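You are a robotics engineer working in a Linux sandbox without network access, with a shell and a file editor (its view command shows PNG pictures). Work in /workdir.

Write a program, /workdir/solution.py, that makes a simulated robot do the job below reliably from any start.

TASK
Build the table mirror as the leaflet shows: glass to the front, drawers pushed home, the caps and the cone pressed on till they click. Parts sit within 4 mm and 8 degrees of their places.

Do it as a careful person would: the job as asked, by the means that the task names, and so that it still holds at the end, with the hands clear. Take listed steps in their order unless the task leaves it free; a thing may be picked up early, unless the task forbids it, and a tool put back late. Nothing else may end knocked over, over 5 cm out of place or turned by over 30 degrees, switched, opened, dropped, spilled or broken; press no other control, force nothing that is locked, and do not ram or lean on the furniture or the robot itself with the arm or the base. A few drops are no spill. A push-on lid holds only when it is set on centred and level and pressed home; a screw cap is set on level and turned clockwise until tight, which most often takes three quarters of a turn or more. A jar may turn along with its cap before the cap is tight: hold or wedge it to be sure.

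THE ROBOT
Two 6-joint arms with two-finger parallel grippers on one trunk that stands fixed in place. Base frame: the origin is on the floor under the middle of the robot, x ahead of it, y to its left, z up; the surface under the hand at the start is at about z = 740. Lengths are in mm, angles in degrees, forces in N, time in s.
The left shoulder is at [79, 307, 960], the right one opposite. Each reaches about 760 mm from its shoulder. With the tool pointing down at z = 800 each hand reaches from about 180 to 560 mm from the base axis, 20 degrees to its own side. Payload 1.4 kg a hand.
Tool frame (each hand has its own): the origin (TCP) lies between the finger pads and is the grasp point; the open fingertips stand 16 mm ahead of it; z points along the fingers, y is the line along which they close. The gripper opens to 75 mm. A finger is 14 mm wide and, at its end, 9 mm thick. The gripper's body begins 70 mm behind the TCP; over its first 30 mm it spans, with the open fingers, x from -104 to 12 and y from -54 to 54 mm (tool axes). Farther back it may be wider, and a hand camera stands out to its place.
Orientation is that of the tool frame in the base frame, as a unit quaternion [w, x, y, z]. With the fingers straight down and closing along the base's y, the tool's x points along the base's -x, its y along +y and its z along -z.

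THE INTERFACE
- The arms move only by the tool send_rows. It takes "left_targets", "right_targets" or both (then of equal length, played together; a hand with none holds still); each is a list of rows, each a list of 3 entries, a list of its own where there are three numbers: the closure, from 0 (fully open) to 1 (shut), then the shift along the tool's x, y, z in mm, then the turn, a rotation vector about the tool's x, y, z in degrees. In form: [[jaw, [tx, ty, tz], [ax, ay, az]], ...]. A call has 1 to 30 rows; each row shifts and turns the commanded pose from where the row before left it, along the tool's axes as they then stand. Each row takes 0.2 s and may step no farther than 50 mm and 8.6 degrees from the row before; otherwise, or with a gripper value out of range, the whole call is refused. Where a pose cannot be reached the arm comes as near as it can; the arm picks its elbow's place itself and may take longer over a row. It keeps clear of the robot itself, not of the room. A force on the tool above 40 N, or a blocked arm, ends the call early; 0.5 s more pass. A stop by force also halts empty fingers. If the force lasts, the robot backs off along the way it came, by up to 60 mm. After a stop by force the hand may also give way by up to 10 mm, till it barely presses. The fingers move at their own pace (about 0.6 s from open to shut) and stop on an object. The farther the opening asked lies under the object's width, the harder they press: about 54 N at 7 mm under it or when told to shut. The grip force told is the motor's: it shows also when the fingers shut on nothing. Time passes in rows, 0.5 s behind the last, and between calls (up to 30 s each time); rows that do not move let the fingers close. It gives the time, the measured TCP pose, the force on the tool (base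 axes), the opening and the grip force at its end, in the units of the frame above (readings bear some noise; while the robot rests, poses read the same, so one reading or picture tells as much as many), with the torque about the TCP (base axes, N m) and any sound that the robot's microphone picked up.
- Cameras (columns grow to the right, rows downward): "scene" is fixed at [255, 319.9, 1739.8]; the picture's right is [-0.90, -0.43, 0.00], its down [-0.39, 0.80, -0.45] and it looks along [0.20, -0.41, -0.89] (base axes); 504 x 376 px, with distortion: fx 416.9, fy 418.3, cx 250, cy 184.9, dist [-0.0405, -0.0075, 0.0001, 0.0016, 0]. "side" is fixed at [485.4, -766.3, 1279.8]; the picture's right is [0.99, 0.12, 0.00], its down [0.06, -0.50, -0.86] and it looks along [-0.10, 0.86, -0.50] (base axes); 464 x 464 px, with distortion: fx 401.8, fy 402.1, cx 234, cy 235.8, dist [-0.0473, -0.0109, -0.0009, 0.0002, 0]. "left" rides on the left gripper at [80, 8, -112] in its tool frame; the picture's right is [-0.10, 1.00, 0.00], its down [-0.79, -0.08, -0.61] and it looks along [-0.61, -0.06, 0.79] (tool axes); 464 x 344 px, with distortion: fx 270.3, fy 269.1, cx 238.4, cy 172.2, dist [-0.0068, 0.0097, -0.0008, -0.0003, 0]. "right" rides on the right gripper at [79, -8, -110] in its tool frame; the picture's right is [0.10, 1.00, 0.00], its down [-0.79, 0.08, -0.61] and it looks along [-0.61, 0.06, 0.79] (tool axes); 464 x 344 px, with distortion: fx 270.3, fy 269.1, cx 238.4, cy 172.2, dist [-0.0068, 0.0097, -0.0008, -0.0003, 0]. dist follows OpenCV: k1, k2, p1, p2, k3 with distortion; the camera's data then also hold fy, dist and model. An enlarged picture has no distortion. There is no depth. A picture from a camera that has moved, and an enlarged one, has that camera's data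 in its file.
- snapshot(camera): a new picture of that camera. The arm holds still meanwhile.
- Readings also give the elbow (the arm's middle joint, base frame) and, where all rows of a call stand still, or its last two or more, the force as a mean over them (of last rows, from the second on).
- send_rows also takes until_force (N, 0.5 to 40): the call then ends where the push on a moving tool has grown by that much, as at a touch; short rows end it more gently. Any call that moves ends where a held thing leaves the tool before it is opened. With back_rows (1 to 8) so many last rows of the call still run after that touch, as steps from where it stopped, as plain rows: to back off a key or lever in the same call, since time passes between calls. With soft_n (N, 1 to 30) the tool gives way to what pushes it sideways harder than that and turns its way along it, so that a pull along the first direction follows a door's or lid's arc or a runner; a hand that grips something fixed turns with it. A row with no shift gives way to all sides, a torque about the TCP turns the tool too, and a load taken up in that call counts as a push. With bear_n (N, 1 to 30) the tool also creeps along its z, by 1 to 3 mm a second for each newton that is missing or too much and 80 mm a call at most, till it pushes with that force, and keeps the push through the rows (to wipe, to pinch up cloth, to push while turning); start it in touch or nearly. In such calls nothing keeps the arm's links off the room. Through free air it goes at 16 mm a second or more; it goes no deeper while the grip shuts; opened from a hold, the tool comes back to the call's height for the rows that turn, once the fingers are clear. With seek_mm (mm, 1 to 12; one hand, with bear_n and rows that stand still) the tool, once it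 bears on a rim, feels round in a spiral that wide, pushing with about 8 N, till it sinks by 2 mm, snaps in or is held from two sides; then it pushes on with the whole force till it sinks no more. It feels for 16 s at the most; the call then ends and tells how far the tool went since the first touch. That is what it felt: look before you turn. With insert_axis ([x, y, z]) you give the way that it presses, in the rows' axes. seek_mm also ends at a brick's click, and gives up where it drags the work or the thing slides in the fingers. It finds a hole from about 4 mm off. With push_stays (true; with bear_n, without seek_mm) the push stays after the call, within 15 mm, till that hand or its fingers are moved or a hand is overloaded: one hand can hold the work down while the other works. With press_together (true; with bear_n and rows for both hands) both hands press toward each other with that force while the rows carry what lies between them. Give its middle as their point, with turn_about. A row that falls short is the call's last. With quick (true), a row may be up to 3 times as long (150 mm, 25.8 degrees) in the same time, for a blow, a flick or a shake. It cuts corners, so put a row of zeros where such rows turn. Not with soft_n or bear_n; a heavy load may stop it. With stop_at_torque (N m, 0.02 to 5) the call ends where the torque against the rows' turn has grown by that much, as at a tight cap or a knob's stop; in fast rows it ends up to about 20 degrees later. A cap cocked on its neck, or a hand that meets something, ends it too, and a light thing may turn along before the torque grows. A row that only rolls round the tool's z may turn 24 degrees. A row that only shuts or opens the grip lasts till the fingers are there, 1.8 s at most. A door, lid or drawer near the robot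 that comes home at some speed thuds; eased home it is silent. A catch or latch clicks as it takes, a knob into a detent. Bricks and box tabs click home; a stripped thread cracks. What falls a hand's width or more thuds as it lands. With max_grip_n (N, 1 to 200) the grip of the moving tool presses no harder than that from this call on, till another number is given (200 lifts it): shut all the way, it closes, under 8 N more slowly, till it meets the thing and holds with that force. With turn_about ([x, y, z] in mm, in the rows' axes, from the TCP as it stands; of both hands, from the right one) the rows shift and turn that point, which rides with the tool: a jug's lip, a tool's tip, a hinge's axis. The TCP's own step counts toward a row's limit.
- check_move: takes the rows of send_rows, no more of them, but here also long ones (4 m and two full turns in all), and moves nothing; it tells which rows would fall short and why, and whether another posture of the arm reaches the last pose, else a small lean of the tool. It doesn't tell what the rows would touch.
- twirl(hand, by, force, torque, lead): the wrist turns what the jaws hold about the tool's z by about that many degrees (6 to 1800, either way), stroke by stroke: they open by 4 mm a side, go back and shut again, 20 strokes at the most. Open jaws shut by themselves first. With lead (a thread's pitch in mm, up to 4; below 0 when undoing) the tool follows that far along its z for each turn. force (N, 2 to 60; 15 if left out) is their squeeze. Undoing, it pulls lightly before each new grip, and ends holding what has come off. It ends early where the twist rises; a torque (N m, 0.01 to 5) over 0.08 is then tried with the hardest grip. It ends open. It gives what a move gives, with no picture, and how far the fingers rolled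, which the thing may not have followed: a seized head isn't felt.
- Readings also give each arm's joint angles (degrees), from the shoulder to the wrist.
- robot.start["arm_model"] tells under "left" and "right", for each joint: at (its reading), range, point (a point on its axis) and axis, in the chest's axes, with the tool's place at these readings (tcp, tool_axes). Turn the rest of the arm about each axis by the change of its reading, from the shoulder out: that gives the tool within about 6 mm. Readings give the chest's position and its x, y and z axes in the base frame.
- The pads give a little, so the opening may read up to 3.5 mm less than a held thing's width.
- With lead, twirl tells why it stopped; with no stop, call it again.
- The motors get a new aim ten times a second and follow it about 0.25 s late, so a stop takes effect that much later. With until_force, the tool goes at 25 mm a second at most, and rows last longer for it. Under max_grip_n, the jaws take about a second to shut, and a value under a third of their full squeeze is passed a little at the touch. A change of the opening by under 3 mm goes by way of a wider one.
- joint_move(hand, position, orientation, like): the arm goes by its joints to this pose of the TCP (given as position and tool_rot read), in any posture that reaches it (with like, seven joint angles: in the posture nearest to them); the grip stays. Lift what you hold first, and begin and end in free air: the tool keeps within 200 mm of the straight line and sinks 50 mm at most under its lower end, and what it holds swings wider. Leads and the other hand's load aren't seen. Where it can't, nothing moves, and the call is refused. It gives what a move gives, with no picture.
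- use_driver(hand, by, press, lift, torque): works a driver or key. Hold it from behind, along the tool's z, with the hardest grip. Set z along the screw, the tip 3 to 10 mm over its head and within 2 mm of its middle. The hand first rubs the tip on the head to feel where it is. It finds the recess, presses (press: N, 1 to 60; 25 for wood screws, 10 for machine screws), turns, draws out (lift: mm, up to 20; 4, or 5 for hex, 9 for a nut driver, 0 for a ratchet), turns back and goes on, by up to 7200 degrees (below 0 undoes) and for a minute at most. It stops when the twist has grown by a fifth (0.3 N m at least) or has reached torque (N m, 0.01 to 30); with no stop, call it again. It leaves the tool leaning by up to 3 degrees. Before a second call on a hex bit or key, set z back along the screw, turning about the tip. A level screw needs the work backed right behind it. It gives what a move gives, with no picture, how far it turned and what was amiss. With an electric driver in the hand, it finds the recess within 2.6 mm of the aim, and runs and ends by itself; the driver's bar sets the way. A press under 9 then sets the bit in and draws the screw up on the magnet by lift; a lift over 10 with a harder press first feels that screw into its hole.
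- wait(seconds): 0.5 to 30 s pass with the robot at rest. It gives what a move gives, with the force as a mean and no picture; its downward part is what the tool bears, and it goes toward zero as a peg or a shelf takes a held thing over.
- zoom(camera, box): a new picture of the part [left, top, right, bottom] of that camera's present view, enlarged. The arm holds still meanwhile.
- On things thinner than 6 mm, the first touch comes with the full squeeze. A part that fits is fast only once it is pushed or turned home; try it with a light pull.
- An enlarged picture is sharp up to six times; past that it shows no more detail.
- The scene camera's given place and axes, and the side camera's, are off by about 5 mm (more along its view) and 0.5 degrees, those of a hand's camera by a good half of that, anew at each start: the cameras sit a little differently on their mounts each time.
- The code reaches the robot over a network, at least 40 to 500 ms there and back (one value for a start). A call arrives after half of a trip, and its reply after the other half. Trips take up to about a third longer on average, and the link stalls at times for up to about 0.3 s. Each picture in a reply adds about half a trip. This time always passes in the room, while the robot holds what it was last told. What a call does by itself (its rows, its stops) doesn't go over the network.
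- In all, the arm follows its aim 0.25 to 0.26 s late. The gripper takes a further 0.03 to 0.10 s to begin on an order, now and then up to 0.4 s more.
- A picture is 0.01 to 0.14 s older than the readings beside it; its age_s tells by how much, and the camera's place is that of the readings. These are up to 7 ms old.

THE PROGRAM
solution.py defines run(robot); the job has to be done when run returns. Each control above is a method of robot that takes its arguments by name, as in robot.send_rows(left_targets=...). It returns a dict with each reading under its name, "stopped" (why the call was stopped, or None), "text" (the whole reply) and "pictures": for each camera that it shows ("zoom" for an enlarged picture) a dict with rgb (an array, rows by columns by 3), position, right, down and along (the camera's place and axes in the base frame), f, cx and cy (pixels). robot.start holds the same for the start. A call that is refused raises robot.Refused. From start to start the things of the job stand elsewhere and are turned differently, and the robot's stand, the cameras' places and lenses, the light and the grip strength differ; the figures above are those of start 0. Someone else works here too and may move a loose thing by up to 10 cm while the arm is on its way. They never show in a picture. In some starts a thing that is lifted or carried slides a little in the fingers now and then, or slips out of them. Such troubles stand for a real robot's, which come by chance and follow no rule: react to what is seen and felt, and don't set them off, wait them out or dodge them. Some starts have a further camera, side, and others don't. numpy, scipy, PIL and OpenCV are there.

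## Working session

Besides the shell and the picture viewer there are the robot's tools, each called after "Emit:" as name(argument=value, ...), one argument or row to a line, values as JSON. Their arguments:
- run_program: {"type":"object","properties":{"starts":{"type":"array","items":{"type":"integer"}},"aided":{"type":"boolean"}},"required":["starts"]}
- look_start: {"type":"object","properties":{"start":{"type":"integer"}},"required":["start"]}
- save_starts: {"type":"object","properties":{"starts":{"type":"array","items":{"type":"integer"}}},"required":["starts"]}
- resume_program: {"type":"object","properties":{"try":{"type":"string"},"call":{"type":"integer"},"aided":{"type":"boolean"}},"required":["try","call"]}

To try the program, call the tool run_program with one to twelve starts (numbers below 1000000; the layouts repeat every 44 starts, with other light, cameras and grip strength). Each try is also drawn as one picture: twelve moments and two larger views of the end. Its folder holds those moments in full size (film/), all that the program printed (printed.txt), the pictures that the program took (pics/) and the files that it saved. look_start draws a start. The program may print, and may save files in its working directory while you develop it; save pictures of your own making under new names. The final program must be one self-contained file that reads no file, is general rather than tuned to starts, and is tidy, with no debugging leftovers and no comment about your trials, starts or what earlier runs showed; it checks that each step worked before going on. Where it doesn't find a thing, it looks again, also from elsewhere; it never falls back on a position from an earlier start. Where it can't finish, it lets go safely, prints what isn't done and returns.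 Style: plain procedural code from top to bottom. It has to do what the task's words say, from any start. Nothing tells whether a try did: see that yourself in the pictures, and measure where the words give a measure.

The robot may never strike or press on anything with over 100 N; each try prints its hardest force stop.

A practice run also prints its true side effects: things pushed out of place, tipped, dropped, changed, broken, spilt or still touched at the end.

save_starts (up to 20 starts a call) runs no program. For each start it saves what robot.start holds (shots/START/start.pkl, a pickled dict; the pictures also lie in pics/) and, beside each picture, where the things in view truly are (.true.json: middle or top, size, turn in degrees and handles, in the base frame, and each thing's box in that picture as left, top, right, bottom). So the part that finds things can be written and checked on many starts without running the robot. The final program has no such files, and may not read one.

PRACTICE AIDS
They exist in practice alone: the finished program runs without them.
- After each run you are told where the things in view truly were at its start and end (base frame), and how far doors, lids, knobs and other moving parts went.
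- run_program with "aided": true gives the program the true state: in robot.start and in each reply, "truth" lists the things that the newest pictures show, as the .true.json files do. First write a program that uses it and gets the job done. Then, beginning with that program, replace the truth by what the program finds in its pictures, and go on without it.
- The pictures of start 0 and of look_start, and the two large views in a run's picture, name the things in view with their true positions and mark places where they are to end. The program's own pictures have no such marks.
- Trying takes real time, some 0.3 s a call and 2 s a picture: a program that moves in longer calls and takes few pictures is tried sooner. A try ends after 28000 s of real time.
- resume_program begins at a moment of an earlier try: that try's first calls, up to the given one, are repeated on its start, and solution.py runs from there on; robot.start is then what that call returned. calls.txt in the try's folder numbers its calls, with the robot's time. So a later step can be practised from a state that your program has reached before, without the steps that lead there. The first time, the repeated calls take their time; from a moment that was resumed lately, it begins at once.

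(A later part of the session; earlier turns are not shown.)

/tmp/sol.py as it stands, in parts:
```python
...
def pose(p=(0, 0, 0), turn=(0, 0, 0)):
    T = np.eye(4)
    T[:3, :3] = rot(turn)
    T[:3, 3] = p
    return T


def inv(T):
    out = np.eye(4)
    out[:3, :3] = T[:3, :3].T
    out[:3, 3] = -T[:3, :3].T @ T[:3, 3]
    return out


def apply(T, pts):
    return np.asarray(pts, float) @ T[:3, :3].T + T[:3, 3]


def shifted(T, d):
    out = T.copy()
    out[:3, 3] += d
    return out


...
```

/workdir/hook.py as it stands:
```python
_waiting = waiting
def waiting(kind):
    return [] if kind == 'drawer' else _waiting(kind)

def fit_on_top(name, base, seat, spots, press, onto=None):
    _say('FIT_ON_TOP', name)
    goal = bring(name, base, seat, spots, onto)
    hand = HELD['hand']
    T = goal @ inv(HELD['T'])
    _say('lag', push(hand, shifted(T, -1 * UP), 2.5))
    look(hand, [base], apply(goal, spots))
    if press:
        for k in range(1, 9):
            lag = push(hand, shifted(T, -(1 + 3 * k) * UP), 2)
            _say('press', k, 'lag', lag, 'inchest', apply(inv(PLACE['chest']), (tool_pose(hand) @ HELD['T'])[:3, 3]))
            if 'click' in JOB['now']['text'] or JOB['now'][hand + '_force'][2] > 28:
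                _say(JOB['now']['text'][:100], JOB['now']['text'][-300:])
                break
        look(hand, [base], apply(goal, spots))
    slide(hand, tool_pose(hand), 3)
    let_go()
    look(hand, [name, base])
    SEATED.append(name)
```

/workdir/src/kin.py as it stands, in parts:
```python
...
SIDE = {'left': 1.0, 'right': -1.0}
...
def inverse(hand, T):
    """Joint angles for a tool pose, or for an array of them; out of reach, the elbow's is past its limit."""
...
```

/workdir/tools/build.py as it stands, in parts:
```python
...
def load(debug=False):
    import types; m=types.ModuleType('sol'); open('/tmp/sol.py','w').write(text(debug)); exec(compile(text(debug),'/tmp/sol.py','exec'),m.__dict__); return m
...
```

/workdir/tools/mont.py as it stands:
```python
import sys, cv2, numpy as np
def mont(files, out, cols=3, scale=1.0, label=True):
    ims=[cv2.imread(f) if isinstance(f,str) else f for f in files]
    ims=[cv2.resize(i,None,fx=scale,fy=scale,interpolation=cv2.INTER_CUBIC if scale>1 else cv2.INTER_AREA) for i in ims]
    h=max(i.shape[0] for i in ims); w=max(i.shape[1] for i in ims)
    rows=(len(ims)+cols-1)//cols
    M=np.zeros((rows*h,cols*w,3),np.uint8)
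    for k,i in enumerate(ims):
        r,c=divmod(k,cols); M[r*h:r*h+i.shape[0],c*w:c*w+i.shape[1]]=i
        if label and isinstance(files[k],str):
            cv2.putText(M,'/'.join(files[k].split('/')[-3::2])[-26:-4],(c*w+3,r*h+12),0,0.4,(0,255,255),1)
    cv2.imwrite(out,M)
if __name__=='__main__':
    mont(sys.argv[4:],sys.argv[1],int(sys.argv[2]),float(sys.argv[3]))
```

```bash
cd /workdir && sed -n '/FIT_ON_TOP/,$p' runs/013_start0/debug.txt | grep -v "^\[[0-9]*\]   . [0-9]* d[^{]*gap [0-9.]* $" | sed 's/  */ /g; s/\[ /[/g; s/ \]/]/g' | cut -c1-190 | head -110
```

```text
[82] FIT_ON_TOP cone
[82] FETCH cone t=185
[82] TAKE cone right pitch 12 w 23.8 cost 0.5 t=187
[85] LOOK right ['cone'] -> ['cone'] fix [0.3 1.5 -0.5 0.3 -0.1 -0.] match 650/787 0.74(0.90,0.75,40) 3.1s
[85] cone moved [-0.1 0.1 0.1 0.1 0.3 -0.] inchest [219.6 97.9 -0.3] r[0.4 -0.8 129.3] err [1. 0. -1.1] ttilt 0
[87] r 6 d[3. 7.9 -41.] {'until_force': 18} p[384.4 -333.3 771.7] F[-0.4 -0.4 0.4] gap 43.6 
[88] LOOK right ['cone'] -> ['cone'] fix [0.1 -0.4 0.3 -0.1 -0. 0.] match 331/425 0.45(0.73,0.46,52) 1.7s
[88] cone moved [0.3 -0. -0.1 0. -0. 0.] inchest [219.5 98.2 -0.3] r[0.4 -0.8 129.3] err [0.8 0.2 -1.2] ttilt 0
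[92] r 1 d[0. 0. 0.] {'max_grip_n': 40} p[384.7 -330. 764.9] F[-1.7 -0.5 -0.1] gap 22.9 
[93] LINE_UP t=203
[97] LOOK right ['chest'] -> ['chest'] fix [0.4 0.2 0.7 0.1 -0.1 -0.] match 540/713 0.68(0.71,0.94,353) 0.73(0.89,0.74,116) 0.72(0.90,0.72,116) 4.9s
[97] chest moved [0. 0.1 -0.4 -0.1 -0.8 0.3] est [451.3 -97.3 785.8] y-129.0 t0.4 true [450.0, -98.0, 785.0] y-129.0 t0
[97] held cone slid [0. -0.1 -0.6 -0.4 0.3 0.1] inchest [49. -22.6 76.3] r[-0.5 1. 59.6] err [0.2 0.6 -0.4] ttilt 1
[102] r 7 d[-1. -0.7 -15.1] p[401.8 -125.2 816.9] F[0.9 -0.1 2.6] gap 22.9 {'heard': 'snap'}
[102] lag [-0.2 0.6 -1.]
[104] LOOK right ['chest'] -> ['chest'] fix [0.1 0.3 0.1 0. -0. 0.1] match 488/633 0.59(0.69,0.79,369) 0.73(0.87,0.76,81) 0.74(0.88,0.76,80) 6.9s
[104] chest moved [-0. -0. 0. -0. -0. -0.] est [451.3 -97.4 785.8] y-129.0 t0.5 true [450.0, -98.0, 785.0] y-129.0 t0
[104] held cone slid [-0.1 0. -0.1 -0. -0.1 0.] inchest [50. -21.4 52.5] r[0.2 -0. 60.3] err [0.1 0.7 -0.2] ttilt 1
[105] press 1 lag [-0.2 0.2 -3.5] inchest [50. -21.6 52.]
[106] press 2 lag [0.1 0.4 -5.7] inchest [50.4 -21.7 51.2]
[107] press 3 lag [0.2 0.7 -8.1] inchest [50.6 -21.5 50.5]
[108] press 4 lag [0.6 0.2 -10.] inchest [50.5 -22.2 49.5]
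[109] press 5 lag [1.4 0.2 -11.7] inchest [51. -22.8 48.2]
[110] press 6 lag [2.3 1.1 -11.8] inchest [52.5 -23. 45.3]
[111] press 7 lag [3.9 1.9 -13.2] inchest [54. -23.8 43.7]
[111] clock: 199.3
left_position: [152.4, 365.9, 997.0]
left_tool_rot: [0.003, -0.302, 0.953, -0.001]
left ght_gripper_force: 31.3
right_joint angles: [25.2, 33.9, 0.0, 99.8, 49.0, 100.5, 96.0]
right_elbow: [209.2, -227.9, 1176.1]
right joints allow a turn about the tool's z of: [20.0, -220.0]
chest position: [-0.5, 0.1, 960.0]
chest axes: [[1.0, 0.0, 0.0004], [0.0, 1.0, -0.0001], [-0.0004, 0.0001, 1.0]]
[113] LOOK right ['chest'] -> ['chest'] fix [2.7 0.5 1.9 0.1 -0.5 -0.] match 337/596 0.50(0.57,0.83,354) 0.71(0.90,0.69,88) 0.71(0.84,0.79,92) 6.7s
[113] chest moved [-2.2 2.3 -1.5 -0.1 -1. 0.7] est [449.1 -95.1 784.3] y-128.3 t1.4 true [450.0, -98.0, 785.0] y-129.0 t0
[113] held cone slid [-0.4 0.4 -0.6 0.5 -0.4 -0.1] inchest [51.9 -18.9 48.3] r[-1.1 -0.7 59.9] err [2. 3.6 -5.1] ttilt 0
[114] LET_GO t=262
[115] r 1 d[0. 0. 0.] p[404.8 -123.6 814.9] F[1.2 -0.2 16.] gap 33.5 {'heard': 'pop'}
[118] LOOK right ['cone', 'chest'] -> ['cone', 'chest'] fix [-1.7 -0.7 -2.7 -0.1 0.4 -0.1] match 755/997 0.66(0.76,0.82,40) 0.67(0.72,0.90,381) 4.3s
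[118] cone moved [-1.7 -0.4 -0.3 -1.1 0.5 0.] inchest [50.1 -21.1 52.9] r[0.1 -0.8 60.6] err [-0.1 0.5 -1.] ttilt 0
[118] chest moved [2.6 -2.3 1.4 -0.2 0.5 -0.7] est [451.6 -97.4 785.7] y-129.0 t0.9 true [450.0, -98.0, 785.0] y-129.0 t0
[118] FIT_ON_TOP dish
[118] FETCH dish t=271
[119] TAKE dish left pitch 22 w 44.2 cost 1.1 t=277
[123] LOOK left ['dish'] -> ['dish'] fix [1.3 0.9 0.8 -0.1 -0.2 0.2] match 922/1167 0.64(0.85,0.65,72) 4.4s
[123] dish moved [-0.2 -0.2 0.1 0. -0. -0.] inchest [-197.1 -94. -0.9] r[-0.8 -0.8 39.8] err [0.2 0.8 -0.7] ttilt 0
[127] l 6 d[-4.3 -14.1 -39.6] {'until_force': 18} p[504.5 117.4 774.6] F[-2.9 0.4 0.3] gap 64.7 
[128] LOOK left ['dish'] -> ['dish'] fix [-0.5 0.6 -0.5 -0. 0. 0.] match 474/660 0.47(0.83,0.38,78) 2.3s
[128] dish moved [0. 0.1 -0. 0. -0. 0.] inchest [-197.2 -94. -0.9] r[-0.8 -0.8 39.8] err [0.1 0.8 -0.7] ttilt 0
[131] l 1 d[0. 0. 0.] {'max_grip_n': 40} p[504.3 113.9 766.5] F[1.3 0. 0.5] gap 42.5 
[132] LINE_UP t=303
[135] LOOK left ['chest'] -> ['chest'] fix [-2.2 -0.3 -1.3 0.3 0. -0.2] match 627/895 0.64(0.71,0.86,398) 0.51(0.81,0.47,277) 0.52(0.81,0.48,274) 4.0s
[135] chest moved [0.8 0.1 0.2 -0.1 0.5 -0.4] est [452.4 -97.4 785.9] y-129.4 t0.4 true [450.0, -98.0, 785.0] y-129.0 t0
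[135] held dish slid [-0.9 -0.2 0.7 -0.4 -0.8 0.2] inchest [-35.9 -21.9 69.6] r[1.1 -0.2 44.7] err [1.3 1.7 -0.5] ttilt 2
[141] LOOK left ['chest'] -> ['chest'] fix [-2.1 0.9 -2.1 0.3 0.3 -0.] match 588/831 0.65(0.73,0.84,400) 0.55(0.83,0.51,384) 0.55(0.83,0.51,384) 4.4s
[141] chest moved [0.3 -0.5 0. 0. 0.1 -0.] est [452.7 -97.9 785.9] y-129.4 t0.3 true [450.0, -98.0, 785.0] y-129.0 t0
[141] held dish slid [2.1 0. 1.5 0.2 0.2 -0.1] inchest [-41.2 -21.9 60.8] r[-0.2 0. 44.9] err [2.3 2.1 -1.3] ttilt 1
[147] LOOK left ['chest'] -> ['chest'] fix [0.7 -0.1 1.3 -0.1 -0.2 0.] match 600/856 0.65(0.73,0.84,395) 0.52(0.80,0.50,311) 0.52(0.80,0.50,311) 3.9s
[147] chest moved [-0.1 -0.1 0. 0. 0.1 -0.] est [452.6 -98. 786.] y-129.4 t0.3 true [450.0, -98.0, 785.0] y-129.0 t0
[147] held dish slid [0.2 -0.2 -0.4 0.3 -0.3 -0.1] inchest [-41.2 -18.9 64.6] r[0.2 -0.7 45.] err [1.9 2.2 -0.5] ttilt 0
[152] lag [-1.2 2.5 -13.9]
[154] LOOK left ['chest'] -> ['chest'] fix [-4.1 2.9 -8.6 0.9 1.2 0.] match 419/717 0.64(0.76,0.79,375) 0.60(0.86,0.57,368) 0.60(0.87,0.56,367) 5.5s
[154] chest moved [0.5 -4.1 0.5 0. -0.2 -0.] est [453.1 -102.2 786.4] y-129.4 t0.4 true [450.0, -98.0, 785.0] y-129.0 t0
[154] held dish slid [0.3 0.2 -0.5 0.1 0.9 0.] inchest [-42.1 -25.6 56.3] r[-1. 0.1 45.] err [1.1 -5.7 -0.7] ttilt 0
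[155] LET_GO t=344
[159] LOOK left ['dish', 'chest'] -> ['dish', 'chest'] fix [3.1 -2.2 9.3 -0.9 -1.2 0.] match 990/1392 0.46(0.56,0.75,84) 0.68(0.75,0.87,338) 3.6s
[159] dish moved [2.8 1.4 -3.3 0.6 -2.2 -0.] inchest [-41.3 -16.1 55.9] r[2.1 0.8 44.5] err [-0.4 0.1 0.9] ttilt 8
[159] chest moved [-1.5 5.8 -0.2 0.1 0.1 0.1] est [451.6 -96.3 786.2] y-129.3 t0.2 true [450.0, -98.0, 785.0] y-129.0 t0
[159] FIT_ON_TOP post 1
[159] FETCH post 1 t=350
[162] TAKE post 1 right pitch 24 w 13.8 cost 0.0 t=362
[166] LOOK right ['post 1'] -> ['post 1'] fix [-0.7 -1.2 -0.3 0. 0.2 -0.] match 1132/1450 0.76(0.82,0.89,86) 3.1s
[166] post 1 moved [0. -0. 0.1 -0.7 0.2 -1.4] inchest [83.4 113.5 1.9] r[-0.1 -0.2 39.9] err [1.7 1.5 -1.2] ttilt 0
[168] r 6 d[-1.4 15.9 -38.6] {'until_force': 18} p[484.3 -236.2 825.] F[-0.7 0.1 0.7] gap 33.7 
[169] LOOK right ['post 1'] -> ['post 1'] fix [0.1 0.1 0.2 -0. -0. 0.] match 535/780 0.76(0.83,0.88,100) 1.7s
[169] post 1 moved [0.2 -0.2 0. -0.1 0. 0.2] inchest [83.4 113.8 1.9] r[-0.1 -0.3 40.1] err [1.6 1.8 -1.2] ttilt 0
[174] r 1 d[0. 0. 0.] {'max_grip_n': 40} p[483.5 -233.4 819.6] F[0.1 0. 1.5] gap 13.3 
[175] LINE_UP t=381
[178] LOOK right ['chest'] -> ['chest'] fix [-1.4 1.5 -0.4 -0.2 0.1 0.3] match 632/807 0.70(0.76,0.88,146) 0.87(0.87,0.99,187) 0.87(0.88,0.98,188) 3.6s
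[178] chest moved [0.6 -2.7 -0.2 0.2 -0.1 0.6] est [452.2 -99.1 786.1] y-128.7 t0.3 true [450.0, -98.0, 785.0] y-129.0 t0
[178] held post 1 slid [-0.3 0. -0.4 0.2 -0.8 0.] inchest [-79.1 24.4 87.1] r[1.4 -0.3 179.6] err [-1.5 -0.9 -0.9] ttilt 1
[184] LOOK right ['chest'] -> ['chest'] fix [0.8 -1.2 0.1 -0. 0. -0.1] match 642/828 0.70(0.77,0.86,171) 0.86(0.86,1.00,202) 0.82(0.83,0.99,168) 3.2s
[184] chest moved [-0.3 0.1 -0. 0.2 -0.1 0.2] est [452. -98.9 786.] y-128.5 t0.5 true [450.0, -98.0, 785.0] y-129.0 t0
[184] held post 1 slid [0. 0. -0.2 -0. -0.1 0.] inchest [-73.5 27.3 80.8] r[-0.7 -0.2 179.6] err [-1.4 -0.4 -0.] ttilt 1
[189] lag [-0.6 -1.3 -2.2]
[191] LOOK right ['chest'] -> ['chest'] fix [0.2 -0.4 0.1 -0. -0. -0.] match 705/926 0.62(0.70,0.83,243) 0.84(0.84,0.99,119) 0.83(0.83,1.00,122) 4.0s
[191] chest moved [-0.1 -0.2 -0. -0.1 -0. -0.3] est [451.9 -99.1 786.] y-128.8 t0.5 true [450.0, -98.0, 785.0] y-129.0 t0
[191] held post 1 slid [0.3 0. 0.1 -0.1 0.1 -0.1] inchest [-75.5 25.9 53.4] r[-0.3 0.3 -179.8] err [-1.4 -0.3 -0.3] ttilt 1
[192] LET_GO t=414
[196] LOOK right ['post 1', 'chest'] -> ['post 1', 'chest'] fix [-0.9 0.4 0.1 -0.1 0.2 -0.] match 969/1212 0.77(0.80,0.95,82) 0.68(0.76,0.85,176) 2.9s
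[196] post 1 moved [0.2 -3.2 -0.6 0.7 0.6 -0.6] inchest [-75.3 25.9 53.2] r[-0. 0.4 179.6] err [-0.3 -0.5 2.9] ttilt 0
[196] chest moved [0.1 -1.8 -0.1 0.4 -0.2 0.] est [452. -100.9 785.9] y-128.8 t0.9 true [450.0, -98.0, 785.0] y-129.0 t0
[196] FIT_ON_TOP post 2
[196] FETCH post 2 t=420
[196] TAKE post 2 right pitch 24 w 13.8 cost 0.0 t=420
[199] LOOK right ['post 2'] -> ['post 2'] fix [1.6 0.7 -2.1 0.2 0. 0.1] match 831/993 0.82(0.87,0.92,88) 2.7s
[199] post 2 moved [-0.3 0.9 -0.1 0.4 0.8 -1.8] inchest [143.3 160.6 4.2] r[-0.7 -0.7 39.7] err [-1.3 -1.3 -1.2] ttilt 0
[201] r 6 d[0.2 -17. -37.8] {'until_force': 18} p[488.8 -311.4 825.6] F[-0.2 0.1 0.6] gap 33.3 
[202] LOOK right ['post 2'] -> ['post 2'] fix [0.3 -0.1 0.5 0. -0. -0.1] match 387/493 0.84(0.90,0.91,113) 1.4s
[202] post 2 moved [0.1 0.2 0. 0.2 0. 0.2] inchest [143. 160.3 4.2] r[-0.8 -0.5 39.9] err [-1.5 -1.4 -1.2] ttilt 0
[204] r 1 d[0. 0. 0.] {'max_grip_n': 40} p[487.9 -313.6 818.6] F[1.5 0.6 2.9] gap 12.8 
[205] LINE_UP t=438
[208] LOOK right ['chest'] -> ['chest'] fix [0.1 -2.2 0.6 0. -0.1 -0.3] match 761/1016 0.59(0.77,0.67,242) 0.85(0.89,0.95,188) 0.85(0.88,0.95,188) 4.4s
[208] chest moved [-0.3 1.3 0.2 -0.4 0.1 -0.4] est [451.7 -99.7 786.1] y-129.3 t0.6 true [450.0, -98.0, 785.0] y-129.0 t0
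[208] held post 2 slid [-0.5 0. -0.1 -0.1 -1.1 -0.1] inchest [76.2 29.6 88.3] r[-1.9 -0.4 -179.9] err [0.1 0.1 -0.7] ttilt 1
[214] LOOK right ['chest'] -> ['chest'] fix [0.1 -0.1 0.4 0. -0.1 0.1] match 773/1018 0.64(0.81,0.69,234) 0.84(0.87,0.95,188) 0.84(0.87,0.95,190) 5.0s
[214] chest moved [-0.2 -0. 0.1 -0. 0. 0.1] est [451.5 -99.7 786.1] y-129.2 t0.6 true [450.0, -98.0, 785.0] y-129.0 t0
[214] held post 2 slid [-0.1 0. 0.1 0. 0. -0.1] inchest [73.1 27.3 82.5] r[0. -0.5 179.9] err [-0.4 0.6 -1.5] ttilt 1
[219] lag [-0.7 -0.7 0.]
```

View /workdir/runs/013_start0/film.png

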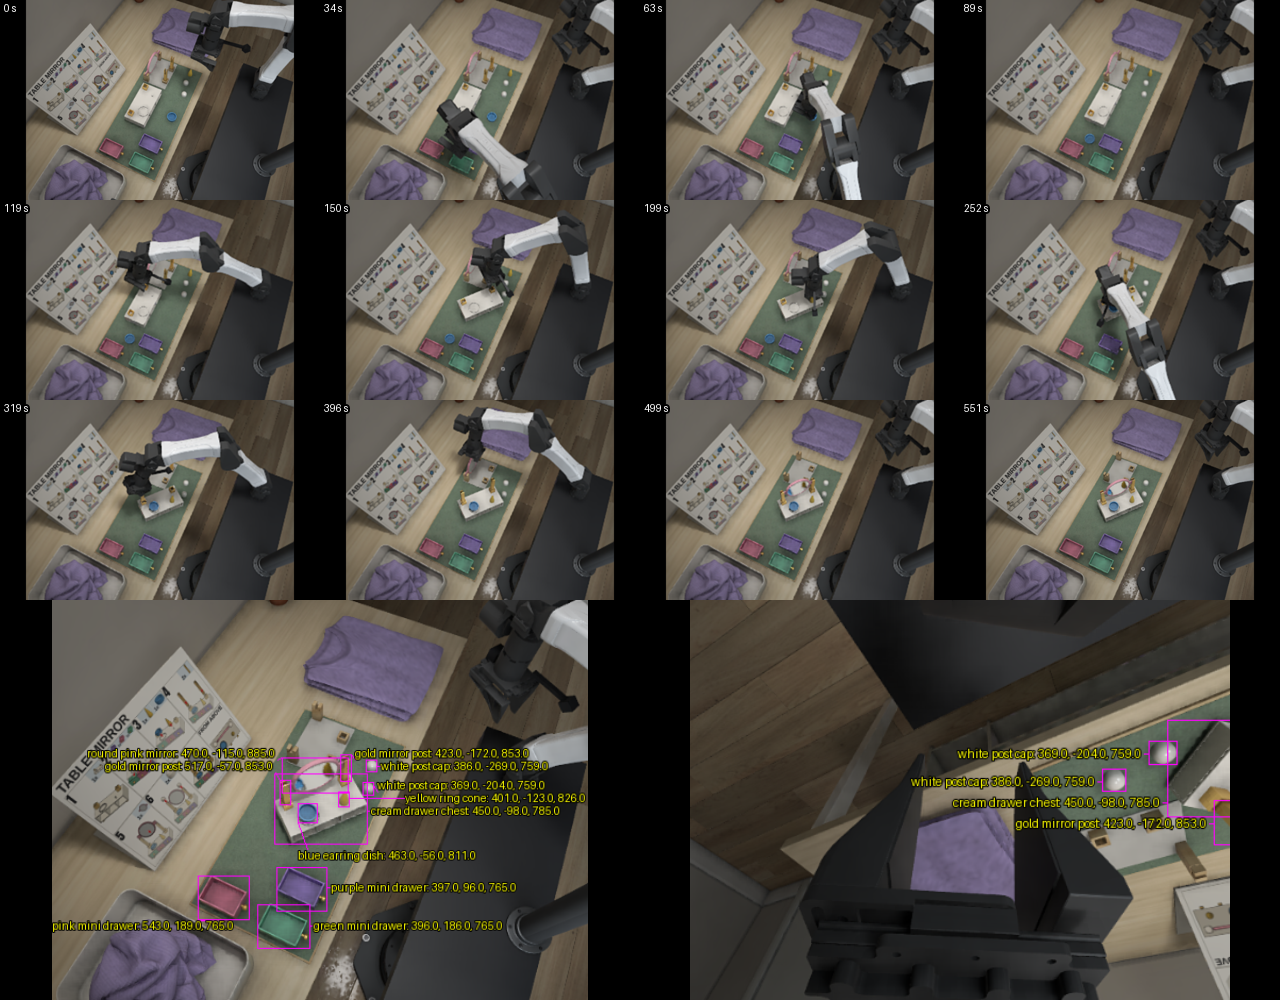

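```bash
cd /workdir; f() { sed 's/  */ /g; s/\[ /[/g; s/ \]/]/g' | cut -c1-170; }; grep -E "^\[(13[3-9]|14[0-9]|15[0-7])\]   l " runs/013_start0/debug.txt | f; sed -n '/^\[219\] lag/,$p' runs/013_start0/debug.txt | grep -v "^\[[0-9]*\]   . [0-9]* d[^{]*gap [0-9.]* $" | f | head -40
```

```text
[133] l 12 d[-9.6 -169.9 44.1] p[463.7 -49.3 837.2] F[-0.8 1.1 0.1] gap 42.5 
[136] l 2 d[4.7 1.6 -7.] p[467.8 -47.5 831.1] F[2.4 -1.4 0.2] gap 42.5 
[137] l 1 d[0.6 -0.2 -0.9] p[466.4 -46.1 825.6] F[3.5 -2.4 0.1] gap 42.5 
[138] l 1 d[1.9 -1.5 4.7] p[469.6 -49. 831.2] F[-1.5 0.8 -1.5] gap 42.4 
[139] l 1 d[-1.2 1.3 -1.] p[470.2 -48.6 833.] F[0.9 -1. 0.4] gap 42.4 
[142] l 1 d[1. -2.1 1.5] p[469.6 -49.8 833.6] F[1.3 -0.6 0.5] gap 42.4 
[143] l 1 d[1.6 -0.9 0.9] p[471.6 -51.1 834.5] F[-0.9 1.8 -0.9] gap 42.4 
[144] l 1 d[-0.4 0.4 -0.] p[471.2 -50.9 834.] F[-2.4 1.7 -0.5] gap 42.4 
[145] l 1 d[-0. 0.2 0.5] p[472. -50.6 835.1] F[0.4 -0.3 -1.] gap 42.4 
[148] l 1 d[-1.3 -0.4 -2.1] p[471.5 -50.3 832.3] F[-1.8 0.8 -0.1] gap 42.4 
[149] l 1 d[-0.8 -0.8 0.7] p[470.8 -51.5 834.5] F[2.7 -2.1 -0.7] gap 42.4 
[150] l 1 d[-0.1 0.5 -1.5] p[471.2 -51.1 832.6] F[0.4 0.7 1.3] gap 42.4 
[151] l 1 d[-0.5 0. 0.4] p[468.2 -48.5 829.4] F[2.9 -2.5 -1.] gap 42.4 
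[152] l 4 d[2.5 -2.7 -7.3] p[471.9 -53.4 835.5] F[-4. 4.1 12.4] gap 42.4 
[155] l 5 d[1. -2.1 13.7] p[473.9 -55.2 838.2] F[3.6 -2.9 -0.6] gap 42.4 
[156] l 1 d[0. 0. 0.] p[473.8 -55.1 838.] F[-0.1 0.7 -0.3] gap 54.6 
[157] l 6 d[-2.7 18.8 44.1] p[471.7 -37.2 881.2] F[-2.5 1.8 -1.3] gap 54.6 
[219] lag [-0.7 -0.7 0.]
[221] LOOK right ['chest'] -> ['chest'] fix [0.1 0.1 0.1 -0. -0.1 0.1] match 865/1102 0.61(0.84,0.62,250) 0.79(0.85,0.90,113) 0.79(0.86,0.88,114) 4.5s
[221] chest moved [-0.2 -0.1 0. 0. 0. 0.1] est [451.3 -99.7 786.1] y-129.1 t0.6 true [450.0, -98.0, 785.0] y-129.0 t0
[221] held post 2 slid [0. 0. 0. -0.1 0.1 -0.1] inchest [72.9 25.9 51.3] r[0.2 -0. -179.8] err [-0.3 0.5 -1.7] ttilt 1
[222] LET_GO t=480
[226] LOOK right ['post 2', 'chest'] -> ['post 2', 'chest'] fix [-1. 1. -0.3 0. 0.1 0.3] match 1207/1592 0.73(0.77,0.92,74) 0.60(0.80,0.65,255) 3.2s
[226] post 2 moved [-0.5 -1.2 -0.8 0.2 0.3 0.5] inchest [73.8 26. 50.3] r[0.1 -0.6 -179.1] err [-0.2 -0. -1.6] ttilt 0
[226] chest moved [0. -0.3 0.1 -0. 0. -0.2] est [451.4 -100. 786.3] y-129.3 t0.5 true [450.0, -98.0, 785.0] y-129.0 t0
[226] FIT_ON_TOP mirror
[226] FETCH mirror t=486
[226] TAKE mirror right pitch 15 w 9.8 cost 1.7 t=486
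[229] LOOK right ['mirror'] -> ['mirror'] fix [-0.4 -0.1 -1.7 -0. 0.2 -0.1] match 812/991 0.65(0.71,0.87,82) 3.1s
[229] mirror moved [-0.5 0.8 0.1 0.2 1.3 0.5] inchest [52.9 207.2 61.8] r[-0.6 0.1 40.5] err [-1.1 0. -1.4] ttilt 0
[231] r 6 d[3.2 11.3 -39.2] {'until_force': 18} p[570.2 -276.2 865.7] F[0.8 -0.4 0.5] gap 47.5 
[232] LOOK right ['mirror'] -> ['mirror'] fix [0. -1. -0.4 -0. 0. -0.] match 436/568 0.70(0.79,0.83,105) 1.7s
[232] mirror moved [-0.1 -0.1 0. 0. -0. -0.1] inchest [53.1 207.2 61.8] r[-0.6 0.1 40.4] err [-0.9 -0. -1.4] ttilt 0
[237] r 1 d[0. 0. 0.] {'max_grip_n': 40} p[569.4 -272.8 859.] F[3.2 -0.6 0.] gap 9.3 
[238] LINE_UP t=504
[241] LOOK right ['chest'] -> ['chest'] fix [-1. 1.3 1.1 0. -0.1 0.1] match 804/1063 0.64(0.76,0.78,141) 0.69(0.83,0.76,224) 0.71(0.85,0.77,235) 4.4s
[241] chest moved [0.1 0.3 0.1 0.1 -0. -0.1] est [451.5 -99.7 786.3] y-129.4 t0.6 true [450.0, -98.0, 785.0] y-129.0 t0
[241] held mirror slid [-0.7 0.2 -0.4 0.4 -1. 0.1] inchest [-1.6 25.4 184.6] r[0.5 0.9 0.1] err [-2.1 -0.1 -1.3] ttilt 1
[247] LOOK right ['chest'] -> ['chest'] fix [0.1 -0. 0.8 0. -0.1 -0.1] match 812/1079 0.63(0.74,0.78,146) 0.72(0.86,0.77,221) 0.72(0.85,0.78,228) 4.1s
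[247] chest moved [-0.1 -0.1 -0.1 -0. -0. 0.1] est [451.4 -99.8 786.3] y-129.4 t0.6 true [450.0, -98.0, 785.0] y-129.0 t0
[247] held mirror slid [-0.3 0. -0.1 -0. -0.3 -0.1] inchest [-0.1 26.5 176.9] r[0.1 0.5 -0.1] err [-2.2 -0.2 -1.] ttilt 1
[252] lag [-0.9 -1.2 -0.1]
[254] LOOK right ['chest'] -> ['chest'] fix [0.8 -0.7 -0.1 0. -0.1 -0.2] match 868/1155 0.62(0.76,0.74,170) 0.72(0.86,0.76,211) 0.72(0.86,0.77,215) 4.8s
[254] chest moved [0. -0.1 0.1 -0. 0. -0.1] est [451.5 -99.9 786.3] y-129.4 t0.6 true [450.0, -98.0, 785.0] y-129.0 t0
[254] held mirror slid [-0.1 -0. -0.1 -0. 0.1 -0.1] inchest [-1.9 27. 137.6] r[0. 0.3 0.] err [-1.5 0.2 -0.2] ttilt 1
[255] LET_GO t=544
[259] LOOK right ['mirror', 'chest'] -> ['mirror', 'chest'] fix [-0.6 0.4 -0.1 -0.1 0.1 0.2] match 1071/1413 0.77(0.83,0.89,85) 0.59(0.72,0.75,173) 3.4s
[259] mirror moved [0.9 2.3 0.5 0.9 1.2 0.3] inchest [-6.3 25.9 138.1] r[-1.3 0.5 0.5] err [-5.8 -0.8 1.2] ttilt 0
[259] chest moved [0. 0.1 0. 0. 0. -0.] est [451.5 -99.9 786.4] y-129.4 t0.6 true [450.0, -98.0, 785.0] y-129.0 t0
[259] FIT_ON_TOP cap 2
[259] FETCH cap 2 t=550
[259] TAKE cap 2 right pitch 44 w 26.6 cost 1.7 t=552
[263] LOOK right ['cap 2'] -> ['cap 2'] fix [1.6 -0.5 0.7 -0. -0.1 -0.2] match 794/1018 0.48(0.67,0.60,33) 2.9s
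[263] cap 2 moved [0.4 -0.6 0.3 0.1 -0. 0.] inchest [132.9 4.1 -0.1] r[0. -0.7 129.4] err [-0.6 -0.6 -1.2] ttilt 0
[265] r 6 d[20.5 20.5 -29.7] {'until_force': 18} p[363. -207.2 768.2] F[-0.9 -0.3 1.4] gap 46.3 
[266] LOOK right ['cap 2'] -> [] fix [0.1 -0.2 -0.2 0. 0. -0.1] match 407/594 0.13(0.43,0.00,39) 1.6s
[266] TROUBLE the cap 2 is not between the fingers
```

```bash
cd /workdir && python3 tools/mont.py v/a.jpg 2 0.75 runs/013_start0/dbg/0135.jpg runs/013_start0/dbg/0141.jpg runs/013_start0/dbg/0147.jpg runs/013_start0/dbg/0154.jpg runs/013_start0/dbg/0159.jpg runs/013_start0/dbg/0097.jpg
```

```text
(no output)
```

View /workdir/v/a.jpg

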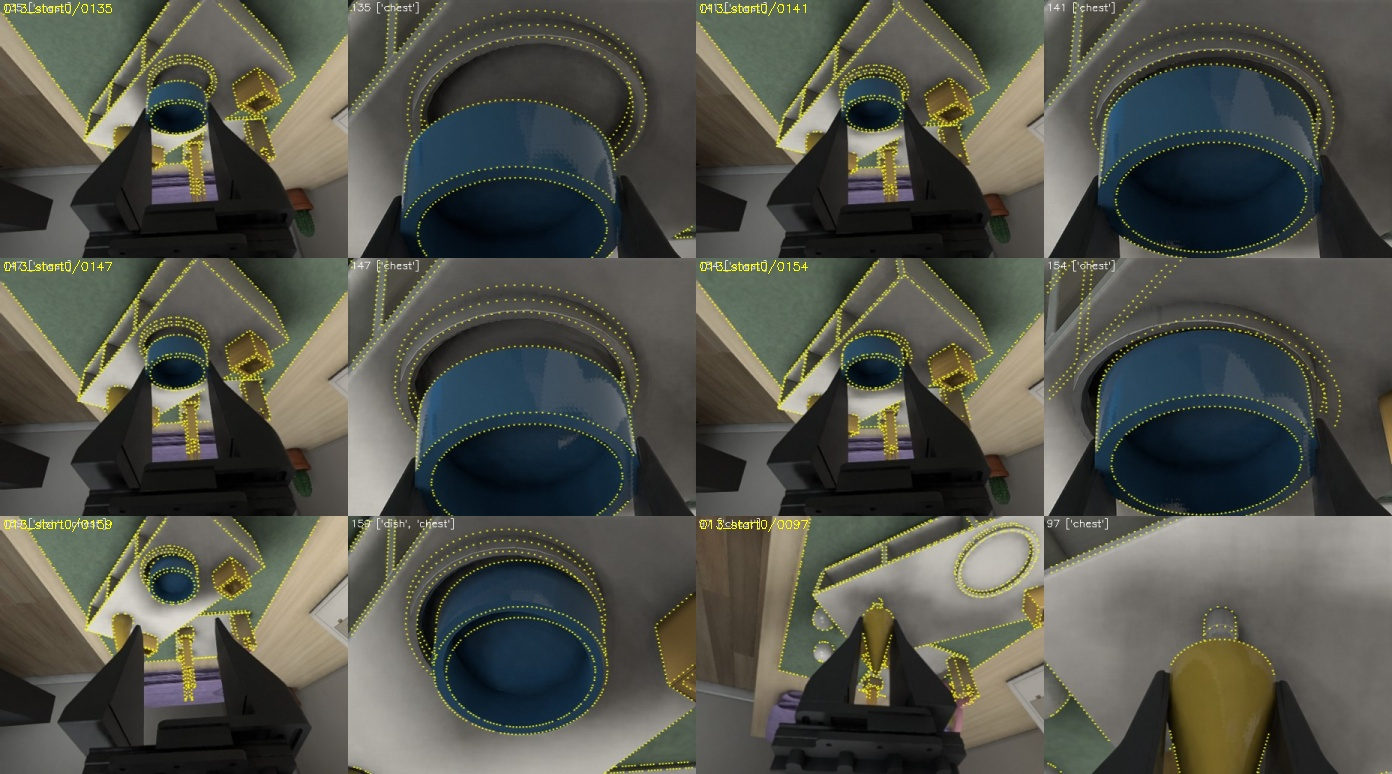

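```bash
cd /workdir && cat > tools/seq.py <<'E'
"""seq.py RUN a b : joint readings of each call (from the picture's pose for pictures)"""
import sys,pickle; sys.path.insert(0,'/workdir/src')
from kin import *
np.set_printoptions(precision=2,suppress=True,linewidth=200)
d,a,b=sys.argv[1],int(sys.argv[2]),int(sys.argv[3])
f=open(f'/workdir/runs/{d}/replies.pkl','rb'); st=pickle.load(f); n=0
def rp(r,h):
    w,x,y,z=r[h+'_tool_rot']; T=shifted(np.eye(4),r[h+'_position']); T[:3,:3]=Rotation.from_quat([x,y,z,w]).as_matrix(); return T
def cp(p):
    u,_,vt=np.linalg.svd(np.c_[p['right'],p['down'],p['along']]); T=shifted(np.eye(4),p['position']); T[:3,:3]=u@vt; return T
mount={}; now=st; cmd={}
while n<b:
    try: c,k,r=pickle.load(f)
    except EOFError: break
    n+=1
    if 'left_position' in r: now=r
    if c in('snapshot','zoom'):
        h=k['camera']
        if h not in SIDE: continue
        p=list(r['pictures'].values())[0]
        if c=='snapshot' and h not in mount: mount[h]=inv(rp(now,h))@cp(p)
        if n>=a:
            if c=='snapshot': T=cp(p)@inv(mount[h]); print(n,c,h[0],T[:3,3],inverse(h,T),p.get('age_s'),r.get('clock'))
            else: print(n,c,'cam',np.array(p['position']),'snap cam',last)
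        if c=='snapshot': last=np.array(p['position'])
    elif n>=a:
        for h in SIDE:
            if h+'_targets' in k or c=='wait':
                T=rp(r,h); print(n,c[:4],h[0],len(k.get(h+'_targets',[])),T[:3,3],inverse(h,T),r['clock'],r.get('heard',''))
E
python3 tools/seq.py 013_start0 133 158
```

```text
133 send l 12 [463.7 -49.3 837.2] [ 39.43  63.6   39.44  63.96  74.63 -46.26] 242.8 
134 snapshot l [463.6 -50.  837.4] [ 39.47  63.44  39.71  63.65  74.59 -46.05] 0.024 None
135 zoom cam [467.6  64.1 914.1] snap cam [467.6  64.1 914.1]
136 send l 2 [467.8 -47.5 831.1] [ 38.95  65.75  36.59  65.17  74.51 -46.13] 246.1 
137 send l 1 [466.4 -46.1 825.6] [ 38.94  69.43  30.46  69.48  74.54 -46.08] 247.1 
138 send l 1 [469.6 -49.  831.2] [ 38.87  65.99  36.16  64.95  74.19 -46.44] 248.1 
139 send l 1 [470.2 -48.6 833. ] [ 38.78  67.76  32.21  67.74  74.1  -46.54] 249.1 
140 snapshot l [469.3  -48.41 832.04] [ 38.77  67.89  32.16  67.89  73.95 -46.4 ] 0.049 None
141 zoom cam [474.4  65.4 909.1] snap cam [474.4  65.4 909.1]
142 send l 1 [469.6 -49.8 833.6] [ 39.04  68.97  29.64  69.38  74.51 -46.44] 252.2 
143 send l 1 [471.6 -51.1 834.5] [ 38.92  69.02  29.4   69.02  74.23 -46.37] 253.2 
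144 send l 1 [471.2 -50.9 834. ] [ 38.9   68.68  30.19  68.57  74.11 -46.38] 254.2 
145 send l 1 [472.  -50.6 835.1] [ 38.82  68.73  29.85  68.77  74.09 -46.45] 255.2 
146 snapshot l [471.76 -50.98 835.23] [ 38.83  68.37  30.56  68.28  74.   -46.3 ] 0.022 None
147 zoom cam [476.   63.4 911.5] snap cam [476.   63.4 911.5]
148 send l 1 [471.5 -50.3 832.3] [ 39.02  68.7   30.5   68.32  74.71 -46.42] 258.3 
149 send l 1 [470.8 -51.5 834.5] [ 39.16  69.38  28.65  69.53  74.78 -45.96] 259.4 
150 send l 1 [471.2 -51.1 832.6] [ 39.14  70.09  27.64  70.06  74.9  -46.03] 260.3 
151 send l 1 [468.2 -48.5 829.4] [ 39.13  71.28  25.9   71.94  74.87 -46.3 ] 261.3 
152 send l 4 [471.9 -53.4 835.5] [ 39.03  67.08  33.13  66.15  74.08 -46.17] 262.9 
153 snapshot l [468.81 -51.84 829.15] [ 39.05  67.81  33.04  66.63  73.92 -46.03] 0.033 None
154 zoom cam [475.2  61.3 902.3] snap cam [473.5  62.4 905.6]
155 send l 5 [473.9 -55.2 838.2] [ 38.98  66.05  34.66  64.64  73.82 -46.45] 267.1 
156 send l 1 [473.8 -55.1 838. ] [ 38.99  66.26  34.28  64.92  73.83 -46.46] 268.3 
157 send l 6 [471.7 -37.2 881.2] [ 37.62  60.23  36.15  68.98  73.61 -47.54] 270.2 
158 snapshot l [471.49 -37.93 881.92] [ 37.64  60.46  35.55  69.32  73.46 -47.36] 0.027 None
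```

```bash
cd /workdir && cat > tools/rest.py <<'E'
import sys,pickle,glob; sys.path.insert(0,'/workdir/src')
from kin import *
np.set_printoptions(precision=2,suppress=True,linewidth=200)
def rp(r,h):
    w,x,y,z=r[h+'_tool_rot']; T=shifted(np.eye(4),r[h+'_position']); T[:3,:3]=Rotation.from_quat([x,y,z,w]).as_matrix(); return T
A=[];B=[];C=[]
for d in sys.argv[1:]:
    f=open(f'{d}/replies.pkl','rb'); st=pickle.load(f); now=st; mount={}; prev=None
    while True:
        try: c,k,r=pickle.load(f)
        except EOFError: break
        if c=='send_rows':
            h='left' if 'left_targets' in k else 'right'; rows=k[h+'_targets']; T=rp(now,h)
            for row in rows: T=T@pose(row[1],row[2])
            e=rp(r,h)[:3,3]-T[:3,3]; size=np.linalg.norm(T[:3,3]-rp(now,h)[:3,3]); q=inverse(h,rp(r,h))
            if np.linalg.norm(r[h+'_force'])<6 and size>0.2: C.append((q[2],size,np.linalg.norm(e[:2]),abs(e[2])))
            prev=(size,len(rows))
        if 'left_position' in r: now=r
        if c in('snapshot','zoom') and k['camera'] in SIDE:
            h=k['camera']; p=list(r['pictures'].values())[0]
            if h not in mount: mount[h]=apply(inv(rp(now,h)),p['position'])
            q=inverse(h,rp(now,h))
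            if c=='snapshot':
                if prev: A.append((q[2],prev[0],np.linalg.norm(apply(rp(now,h),mount[h])-p['position'])))
                last=np.array(p['position'])
            else: B.append((q[2],np.linalg.norm(last-p['position'])))
A,B,C=map(np.array,(A,B,C))
for lo,hi in ((20,35),(35,45),(45,60),(60,80),(80,100),(100,130),(130,180)):
    a=A[(A[:,0]>=lo)&(A[:,0]<hi)]; b=B[(B[:,0]>=lo)&(B[:,0]<hi)]; c=C[(C[:,0]>=lo)&(C[:,0]<hi)]
    s=c[c[:,1]<3]; m=c[(c[:,1]>=3)&(c[:,1]<40)]; l=c[c[:,1]>=40]
    P=lambda x:(f'{len(x):3d}',np.percentile(x,[50,90]).round(1).tolist()) if len(x) else ''
    print(lo,'snap',*P(a[:,2]),'zoom',*P(b[:,1]),'| trim xy',*P(s[:,2]),'z',*P(s[:,3]),'| mid xy',*P(m[:,2]),'| long xy',*P(l[:,2]))
E
python3 tools/rest.py runs/01[0-3]_start*
```

```text
Traceback (most recent call last):
  File "/workdir/tools/rest.py", line 8, in <module>
    f=open(f'{d}/replies.pkl','rb'); st=pickle.load(f); now=st; mount={}; prev=None
FileNotFoundError: [Errno 2] No such file or directory: 'runs/010_start0/replies.pkl'
```

```bash
cd /workdir && f() { sed 's/  */ /g; s/\[ /[/g; s/ \]/]/g' | cut -c1-170; }; grep -E "FIT_ON|TAKE|lag|heard|TROUBLE|held cap|cap . moved|mirror moved|dish moved|held mirror" runs/013_start5/debug.txt | f | tail -62; ls runs/013_start5/dbg | tail -8
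```

```text
[20] TAKE dish left pitch 12 w 44.2 cost 1.2 t=66
[23] dish moved [0.9 0.1 -0. 0.1 -0.2 0.] inchest [-46.6 -120.7 -0.3] r[-0.4 -0.6 91.6] err [-1.4 -0.4 0.4] ttilt 0
[25] dish moved [0.3 0. -0.1 0. -0. 0.] inchest [-46.6 -120.4 -0.3] r[-0.3 -0.6 91.6] err [-1.5 -0.1 0.3] ttilt 0
[40] dish moved [0.5 1.7 0.7 -0.7 0.3 0.] inchest [-171.1 -15.6 -2.1] r[-0.2 -1.4 0.] err [0. -0.7 0.1] ttilt 0
[40] FIT_ON_TOP cone
[51] TAKE cone right pitch 12 w 23.8 cost 0.5 t=134
[68] r 6 d[0. 1.2 -13.9] p[408.9 -11. 820.7] F[0.6 1.3 4.1] gap 23.0 {'heard': 'snap'}
[68] lag [-0.3 -0. -2.3]
[71] press 1 lag [0.1 -0. -4.7] inchest [49.6 -22.1 52.7]
[72] press 2 lag [0.5 0.2 -6.9] inchest [49.8 -22.5 51.9]
[73] press 3 lag [0.6 0.2 -9.1] inchest [49.8 -22.6 51.1]
[74] press 4 lag [0.2 1.1 -11.3] inchest [50.7 -22.2 50.4]
[75] press 5 lag [0.8 0.6 -14.] inchest [50.2 -22.8 50.1]
[76] press 6 lag [1.1 0.7 -15.7] inchest [50.3 -23.2 48.8]
[83] FIT_ON_TOP dish
[84] TAKE dish left pitch 12 w 44.2 cost 0.4 t=203
[87] dish moved [0.2 0.9 0.3 0.6 -0. 0.] inchest [-172.5 -13.2 -1.3] r[-0.5 -0.6 -0.5] err [-1.1 0.3 0.3] ttilt 0
[90] dish moved [-0. 0.3 -0.1 0. -0. 0.] inchest [-172.8 -13.2 -1.3] r[-0.4 -0.6 -0.5] err [-1.4 0.3 0.2] ttilt 0
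[108] lag [-0.6 0.2 -1.1]
[115] dish moved [-1.5 0.9 -1.2 -0.6 0. -0.] inchest [-41.1 -19.9 52.1] r[-0.2 0.2 44.5] err [-1.3 0.1 0.5] ttilt 0
[115] FIT_ON_TOP post 2
[115] TAKE post 2 left pitch 24 w 13.8 cost 0.0 t=258
[135] lag [0.4 1. -0.6]
[142] FIT_ON_TOP post 1
[143] TAKE post 1 right pitch 24 w 13.8 cost 0.0 t=314
[166] lag [-0.5 0.1 -2.9]
[173] FIT_ON_TOP mirror
[173] TAKE mirror right pitch 45 w 9.8 cost 0.5 t=373
[176] mirror moved [-0.9 0.2 0.1 0.1 -0. -0.2] inchest [215.6 55.3 65.4] r[-0. 1.4 0.] err [1.4 -2.1 -0.] ttilt 0
[179] mirror moved [-1.5 1.2 0. -0.7 0.6 1.2] inchest [214.4 53.8 65.4] r[-0.6 0.7 1.3] err [0.2 -3.6 0.] ttilt 0
[186] held mirror slid [-0.3 0.3 -0.1 -0.2 1.1 -0.2] inchest [2.1 25. 183.9] r[-0.5 -1.7 0.1] err [0.8 -1.3 -0.1] ttilt 1
[192] held mirror slid [-0.1 -0. -0.1 -0. 0.7 -0.] inchest [-0.9 26.1 177.8] r[-0. -0.8 0.3] err [0.8 -0.1 -0.1] ttilt 0
[196] lag [1.9 -1. -2.9]
[198] held mirror slid [-0. -0. 0. -0.1 -0. -0.] inchest [1.9 26. 141.2] r[0.2 0.3 -0.1] err [1.8 -0.2 0.2] ttilt 1
[203] mirror moved [0.9 0.6 0.2 -0.2 0.3 0.1] inchest [-0. 26.5 142.9] r[-0.2 0.4 0.2] err [1.9 0.3 5.9] ttilt 0
[203] FIT_ON_TOP cap 2
[204] TAKE cap 2 left pitch 12 w 26.6 cost 0.0 t=427
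[207] cap 2 moved [2.5 2.9 0.1 0. -0. 0.] inchest [148.9 -135.2 1.1] r[-0.2 0.2 91.5] err [-2.6 -0.9 0.6] ttilt 0
[210] cap 2 moved [-0.1 0.2 0. -0. 0. -0.] inchest [148.7 -135.3 1.1] r[-0.2 0.2 91.5] err [-2.8 -1. 0.6] ttilt 0
[216] held cap 2 slid [-0.1 -0.2 0.1 -0. -0.1 0.] inchest [-72.6 25.4 170.6] r[-0.1 0. 13.8] err [-1.6 1. -0.2] ttilt 1
[220] held cap 2 slid [-0.1 0. 0.3 -0.1 -0. 0.] inchest [-69.3 28.9 164.4] r[0.3 -0.3 17.9] err [-0.3 1.4 -0.4] ttilt 1
[226] held cap 2 slid [-0.1 -0. 0.1 -0.1 0.1 0.] inchest [-67.5 30. 164.3] r[0.6 0.2 20.3] err [-0.4 1.4 -0.5] ttilt 2
[232] held cap 2 slid [-0. -0. 0. -0.1 0.1 0.] inchest [-63.2 31.7 164.1] r[0.2 -0.2 23.3] err [1.9 1.1 -0.7] ttilt 1
[238] held cap 2 slid [0. -0. -0.1 -0. 0.2 0.] inchest [-61.7 33.9 163.9] r[-0.4 0. 24.5] err [0.5 1.4 0.1] ttilt 0
[243] lag [-2.8 2.1 -10.9]
[245] held cap 2 slid [0. -0.1 -0.1 0. 0.3 -0.] inchest [-58.8 39. 160.1] r[0.9 -2.5 24.9] err [2. 1.1 -0.7] ttilt 4
[246] press 1 lag [-8. 3.5 -13.2] inchest [-58.3 45.1 158.2]
[247] press 2 lag [-21.1 4.1 -14.9] inchest [-58.1 59.1 157.]
[248] press 3 lag [-32.4 4.5 -16.4] inchest [-58.1 71.2 155.6]
[249] press 4 lag [-38.3 4.8 -17.2] inchest [-57.9 77.6 153.4]
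[250] press 5 lag [-43.4 5.8 -17.8] inchest [-57.1 83. 151.1]
[251] press 6 lag [-46.1 6.5 -19.1] inchest [-56.5 86. 149.5]
[252] press 7 lag [-47.6 6.8 -19.8] inchest [-56.3 87.6 147.2]
[253] press 8 lag [-52. 8. -21.1] inchest [-55.1 92.4 145.6]
[254] held cap 2 slid [-0. -0. -0. 0. 0. 0.] inchest [-56. 92.9 144.8] r[12.6 -4.5 23.8] err [3.9 11.7 7.7] ttilt 13
[259] FIT_ON_TOP cap 1
[259] TAKE cap 1 left pitch 22 w 26.6 cost 0.4 t=561
[262] cap 1 moved [0.2 0.2 0.1 -0. -0. 0.] inchest [208.9 -134.8 1.] r[-0.5 0.2 91.5] err [-0.6 -2. 0.3] ttilt 0
[265] cap 1 moved [0.1 0.2 0. -0. -0. -0.] inchest [208.7 -134.7 1.] r[-0.5 0.2 91.5] err [-0.8 -1.9 0.3] ttilt 0
[274] held cap 1 slid [-0.2 -0.1 0.2 0.1 0.4 -0.] inchest [80.5 25.7 176.8] r[0.1 -1.1 15.] err [1.2 -1.6 1.6] ttilt 1
[280] held cap 1 slid [-0. 0. -0. 0. 0. 0.] inchest [74.2 26.6 165.4] r[-0.2 -1.4 16.] err [-0.1 -0.5 2.3] ttilt 2
[280] TROUBLE the cap 1 is not seen in the fingers
0238.jpg
0245.jpg
0254.jpg
0259.jpg
0262.jpg
0265.jpg
0274.jpg
0280.jpg
```

```bash
cd /workdir && python3 tools/rest.py runs/01[2-3]_start*; python3 tools/mont.py v/a.jpg 2 0.75 runs/013_start5/dbg/0216.jpg runs/013_start5/dbg/0238.jpg runs/013_start5/dbg/0274.jpg runs/013_start5/dbg/0280.jpg runs/013_start0/dbg/0263.jpg runs/013_start0/dbg/0266.jpg runs/013_start0/dbg/0259.jpg runs/013_start5/dbg/0203.jpg
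```

```text
20 snap   3 [1.2, 4.7] zoom   3 [0.0, 3.1] | trim xy  10 [1.0, 2.7] z  10 [0.8, 3.7] | mid xy   1 [0.9, 0.9] | long xy   1 [1.8, 1.8]
35 snap   7 [0.7, 1.0] zoom   6 [0.0, 0.1] | trim xy   3 [0.2, 0.7] z   3 [0.4, 0.9] | mid xy   6 [1.1, 2.2] | long xy   7 [1.1, 2.0]
45 snap  16 [0.7, 1.0] zoom  13 [0.0, 0.2] | trim xy  31 [0.8, 1.1] z  31 [0.7, 1.9] | mid xy  20 [0.9, 1.5] | long xy  15 [1.1, 2.2]
60 snap  38 [0.8, 1.6] zoom  30 [0.1, 0.2] | trim xy  32 [0.8, 1.5] z  32 [0.5, 1.5] | mid xy  20 [0.8, 2.2] | long xy  25 [1.1, 2.7]
80 snap  44 [0.6, 1.3] zoom  28 [0.0, 0.1] | trim xy  27 [0.7, 1.2] z  27 [0.7, 1.2] | mid xy  25 [1.1, 2.6] | long xy  32 [1.3, 3.4]
100 snap  44 [0.6, 0.9] zoom  27 [0.0, 0.1] | trim xy  35 [0.8, 1.7] z  35 [0.6, 1.2] | mid xy  22 [0.9, 1.4] | long xy  64 [1.4, 2.6]
130 snap  15 [0.5, 0.8] zoom   8 [0.0, 0.2] | trim xy   7 [0.5, 0.8] z   7 [0.5, 0.9] | mid xy   8 [0.8, 1.7] | long xy  21 [1.0, 2.8]
```

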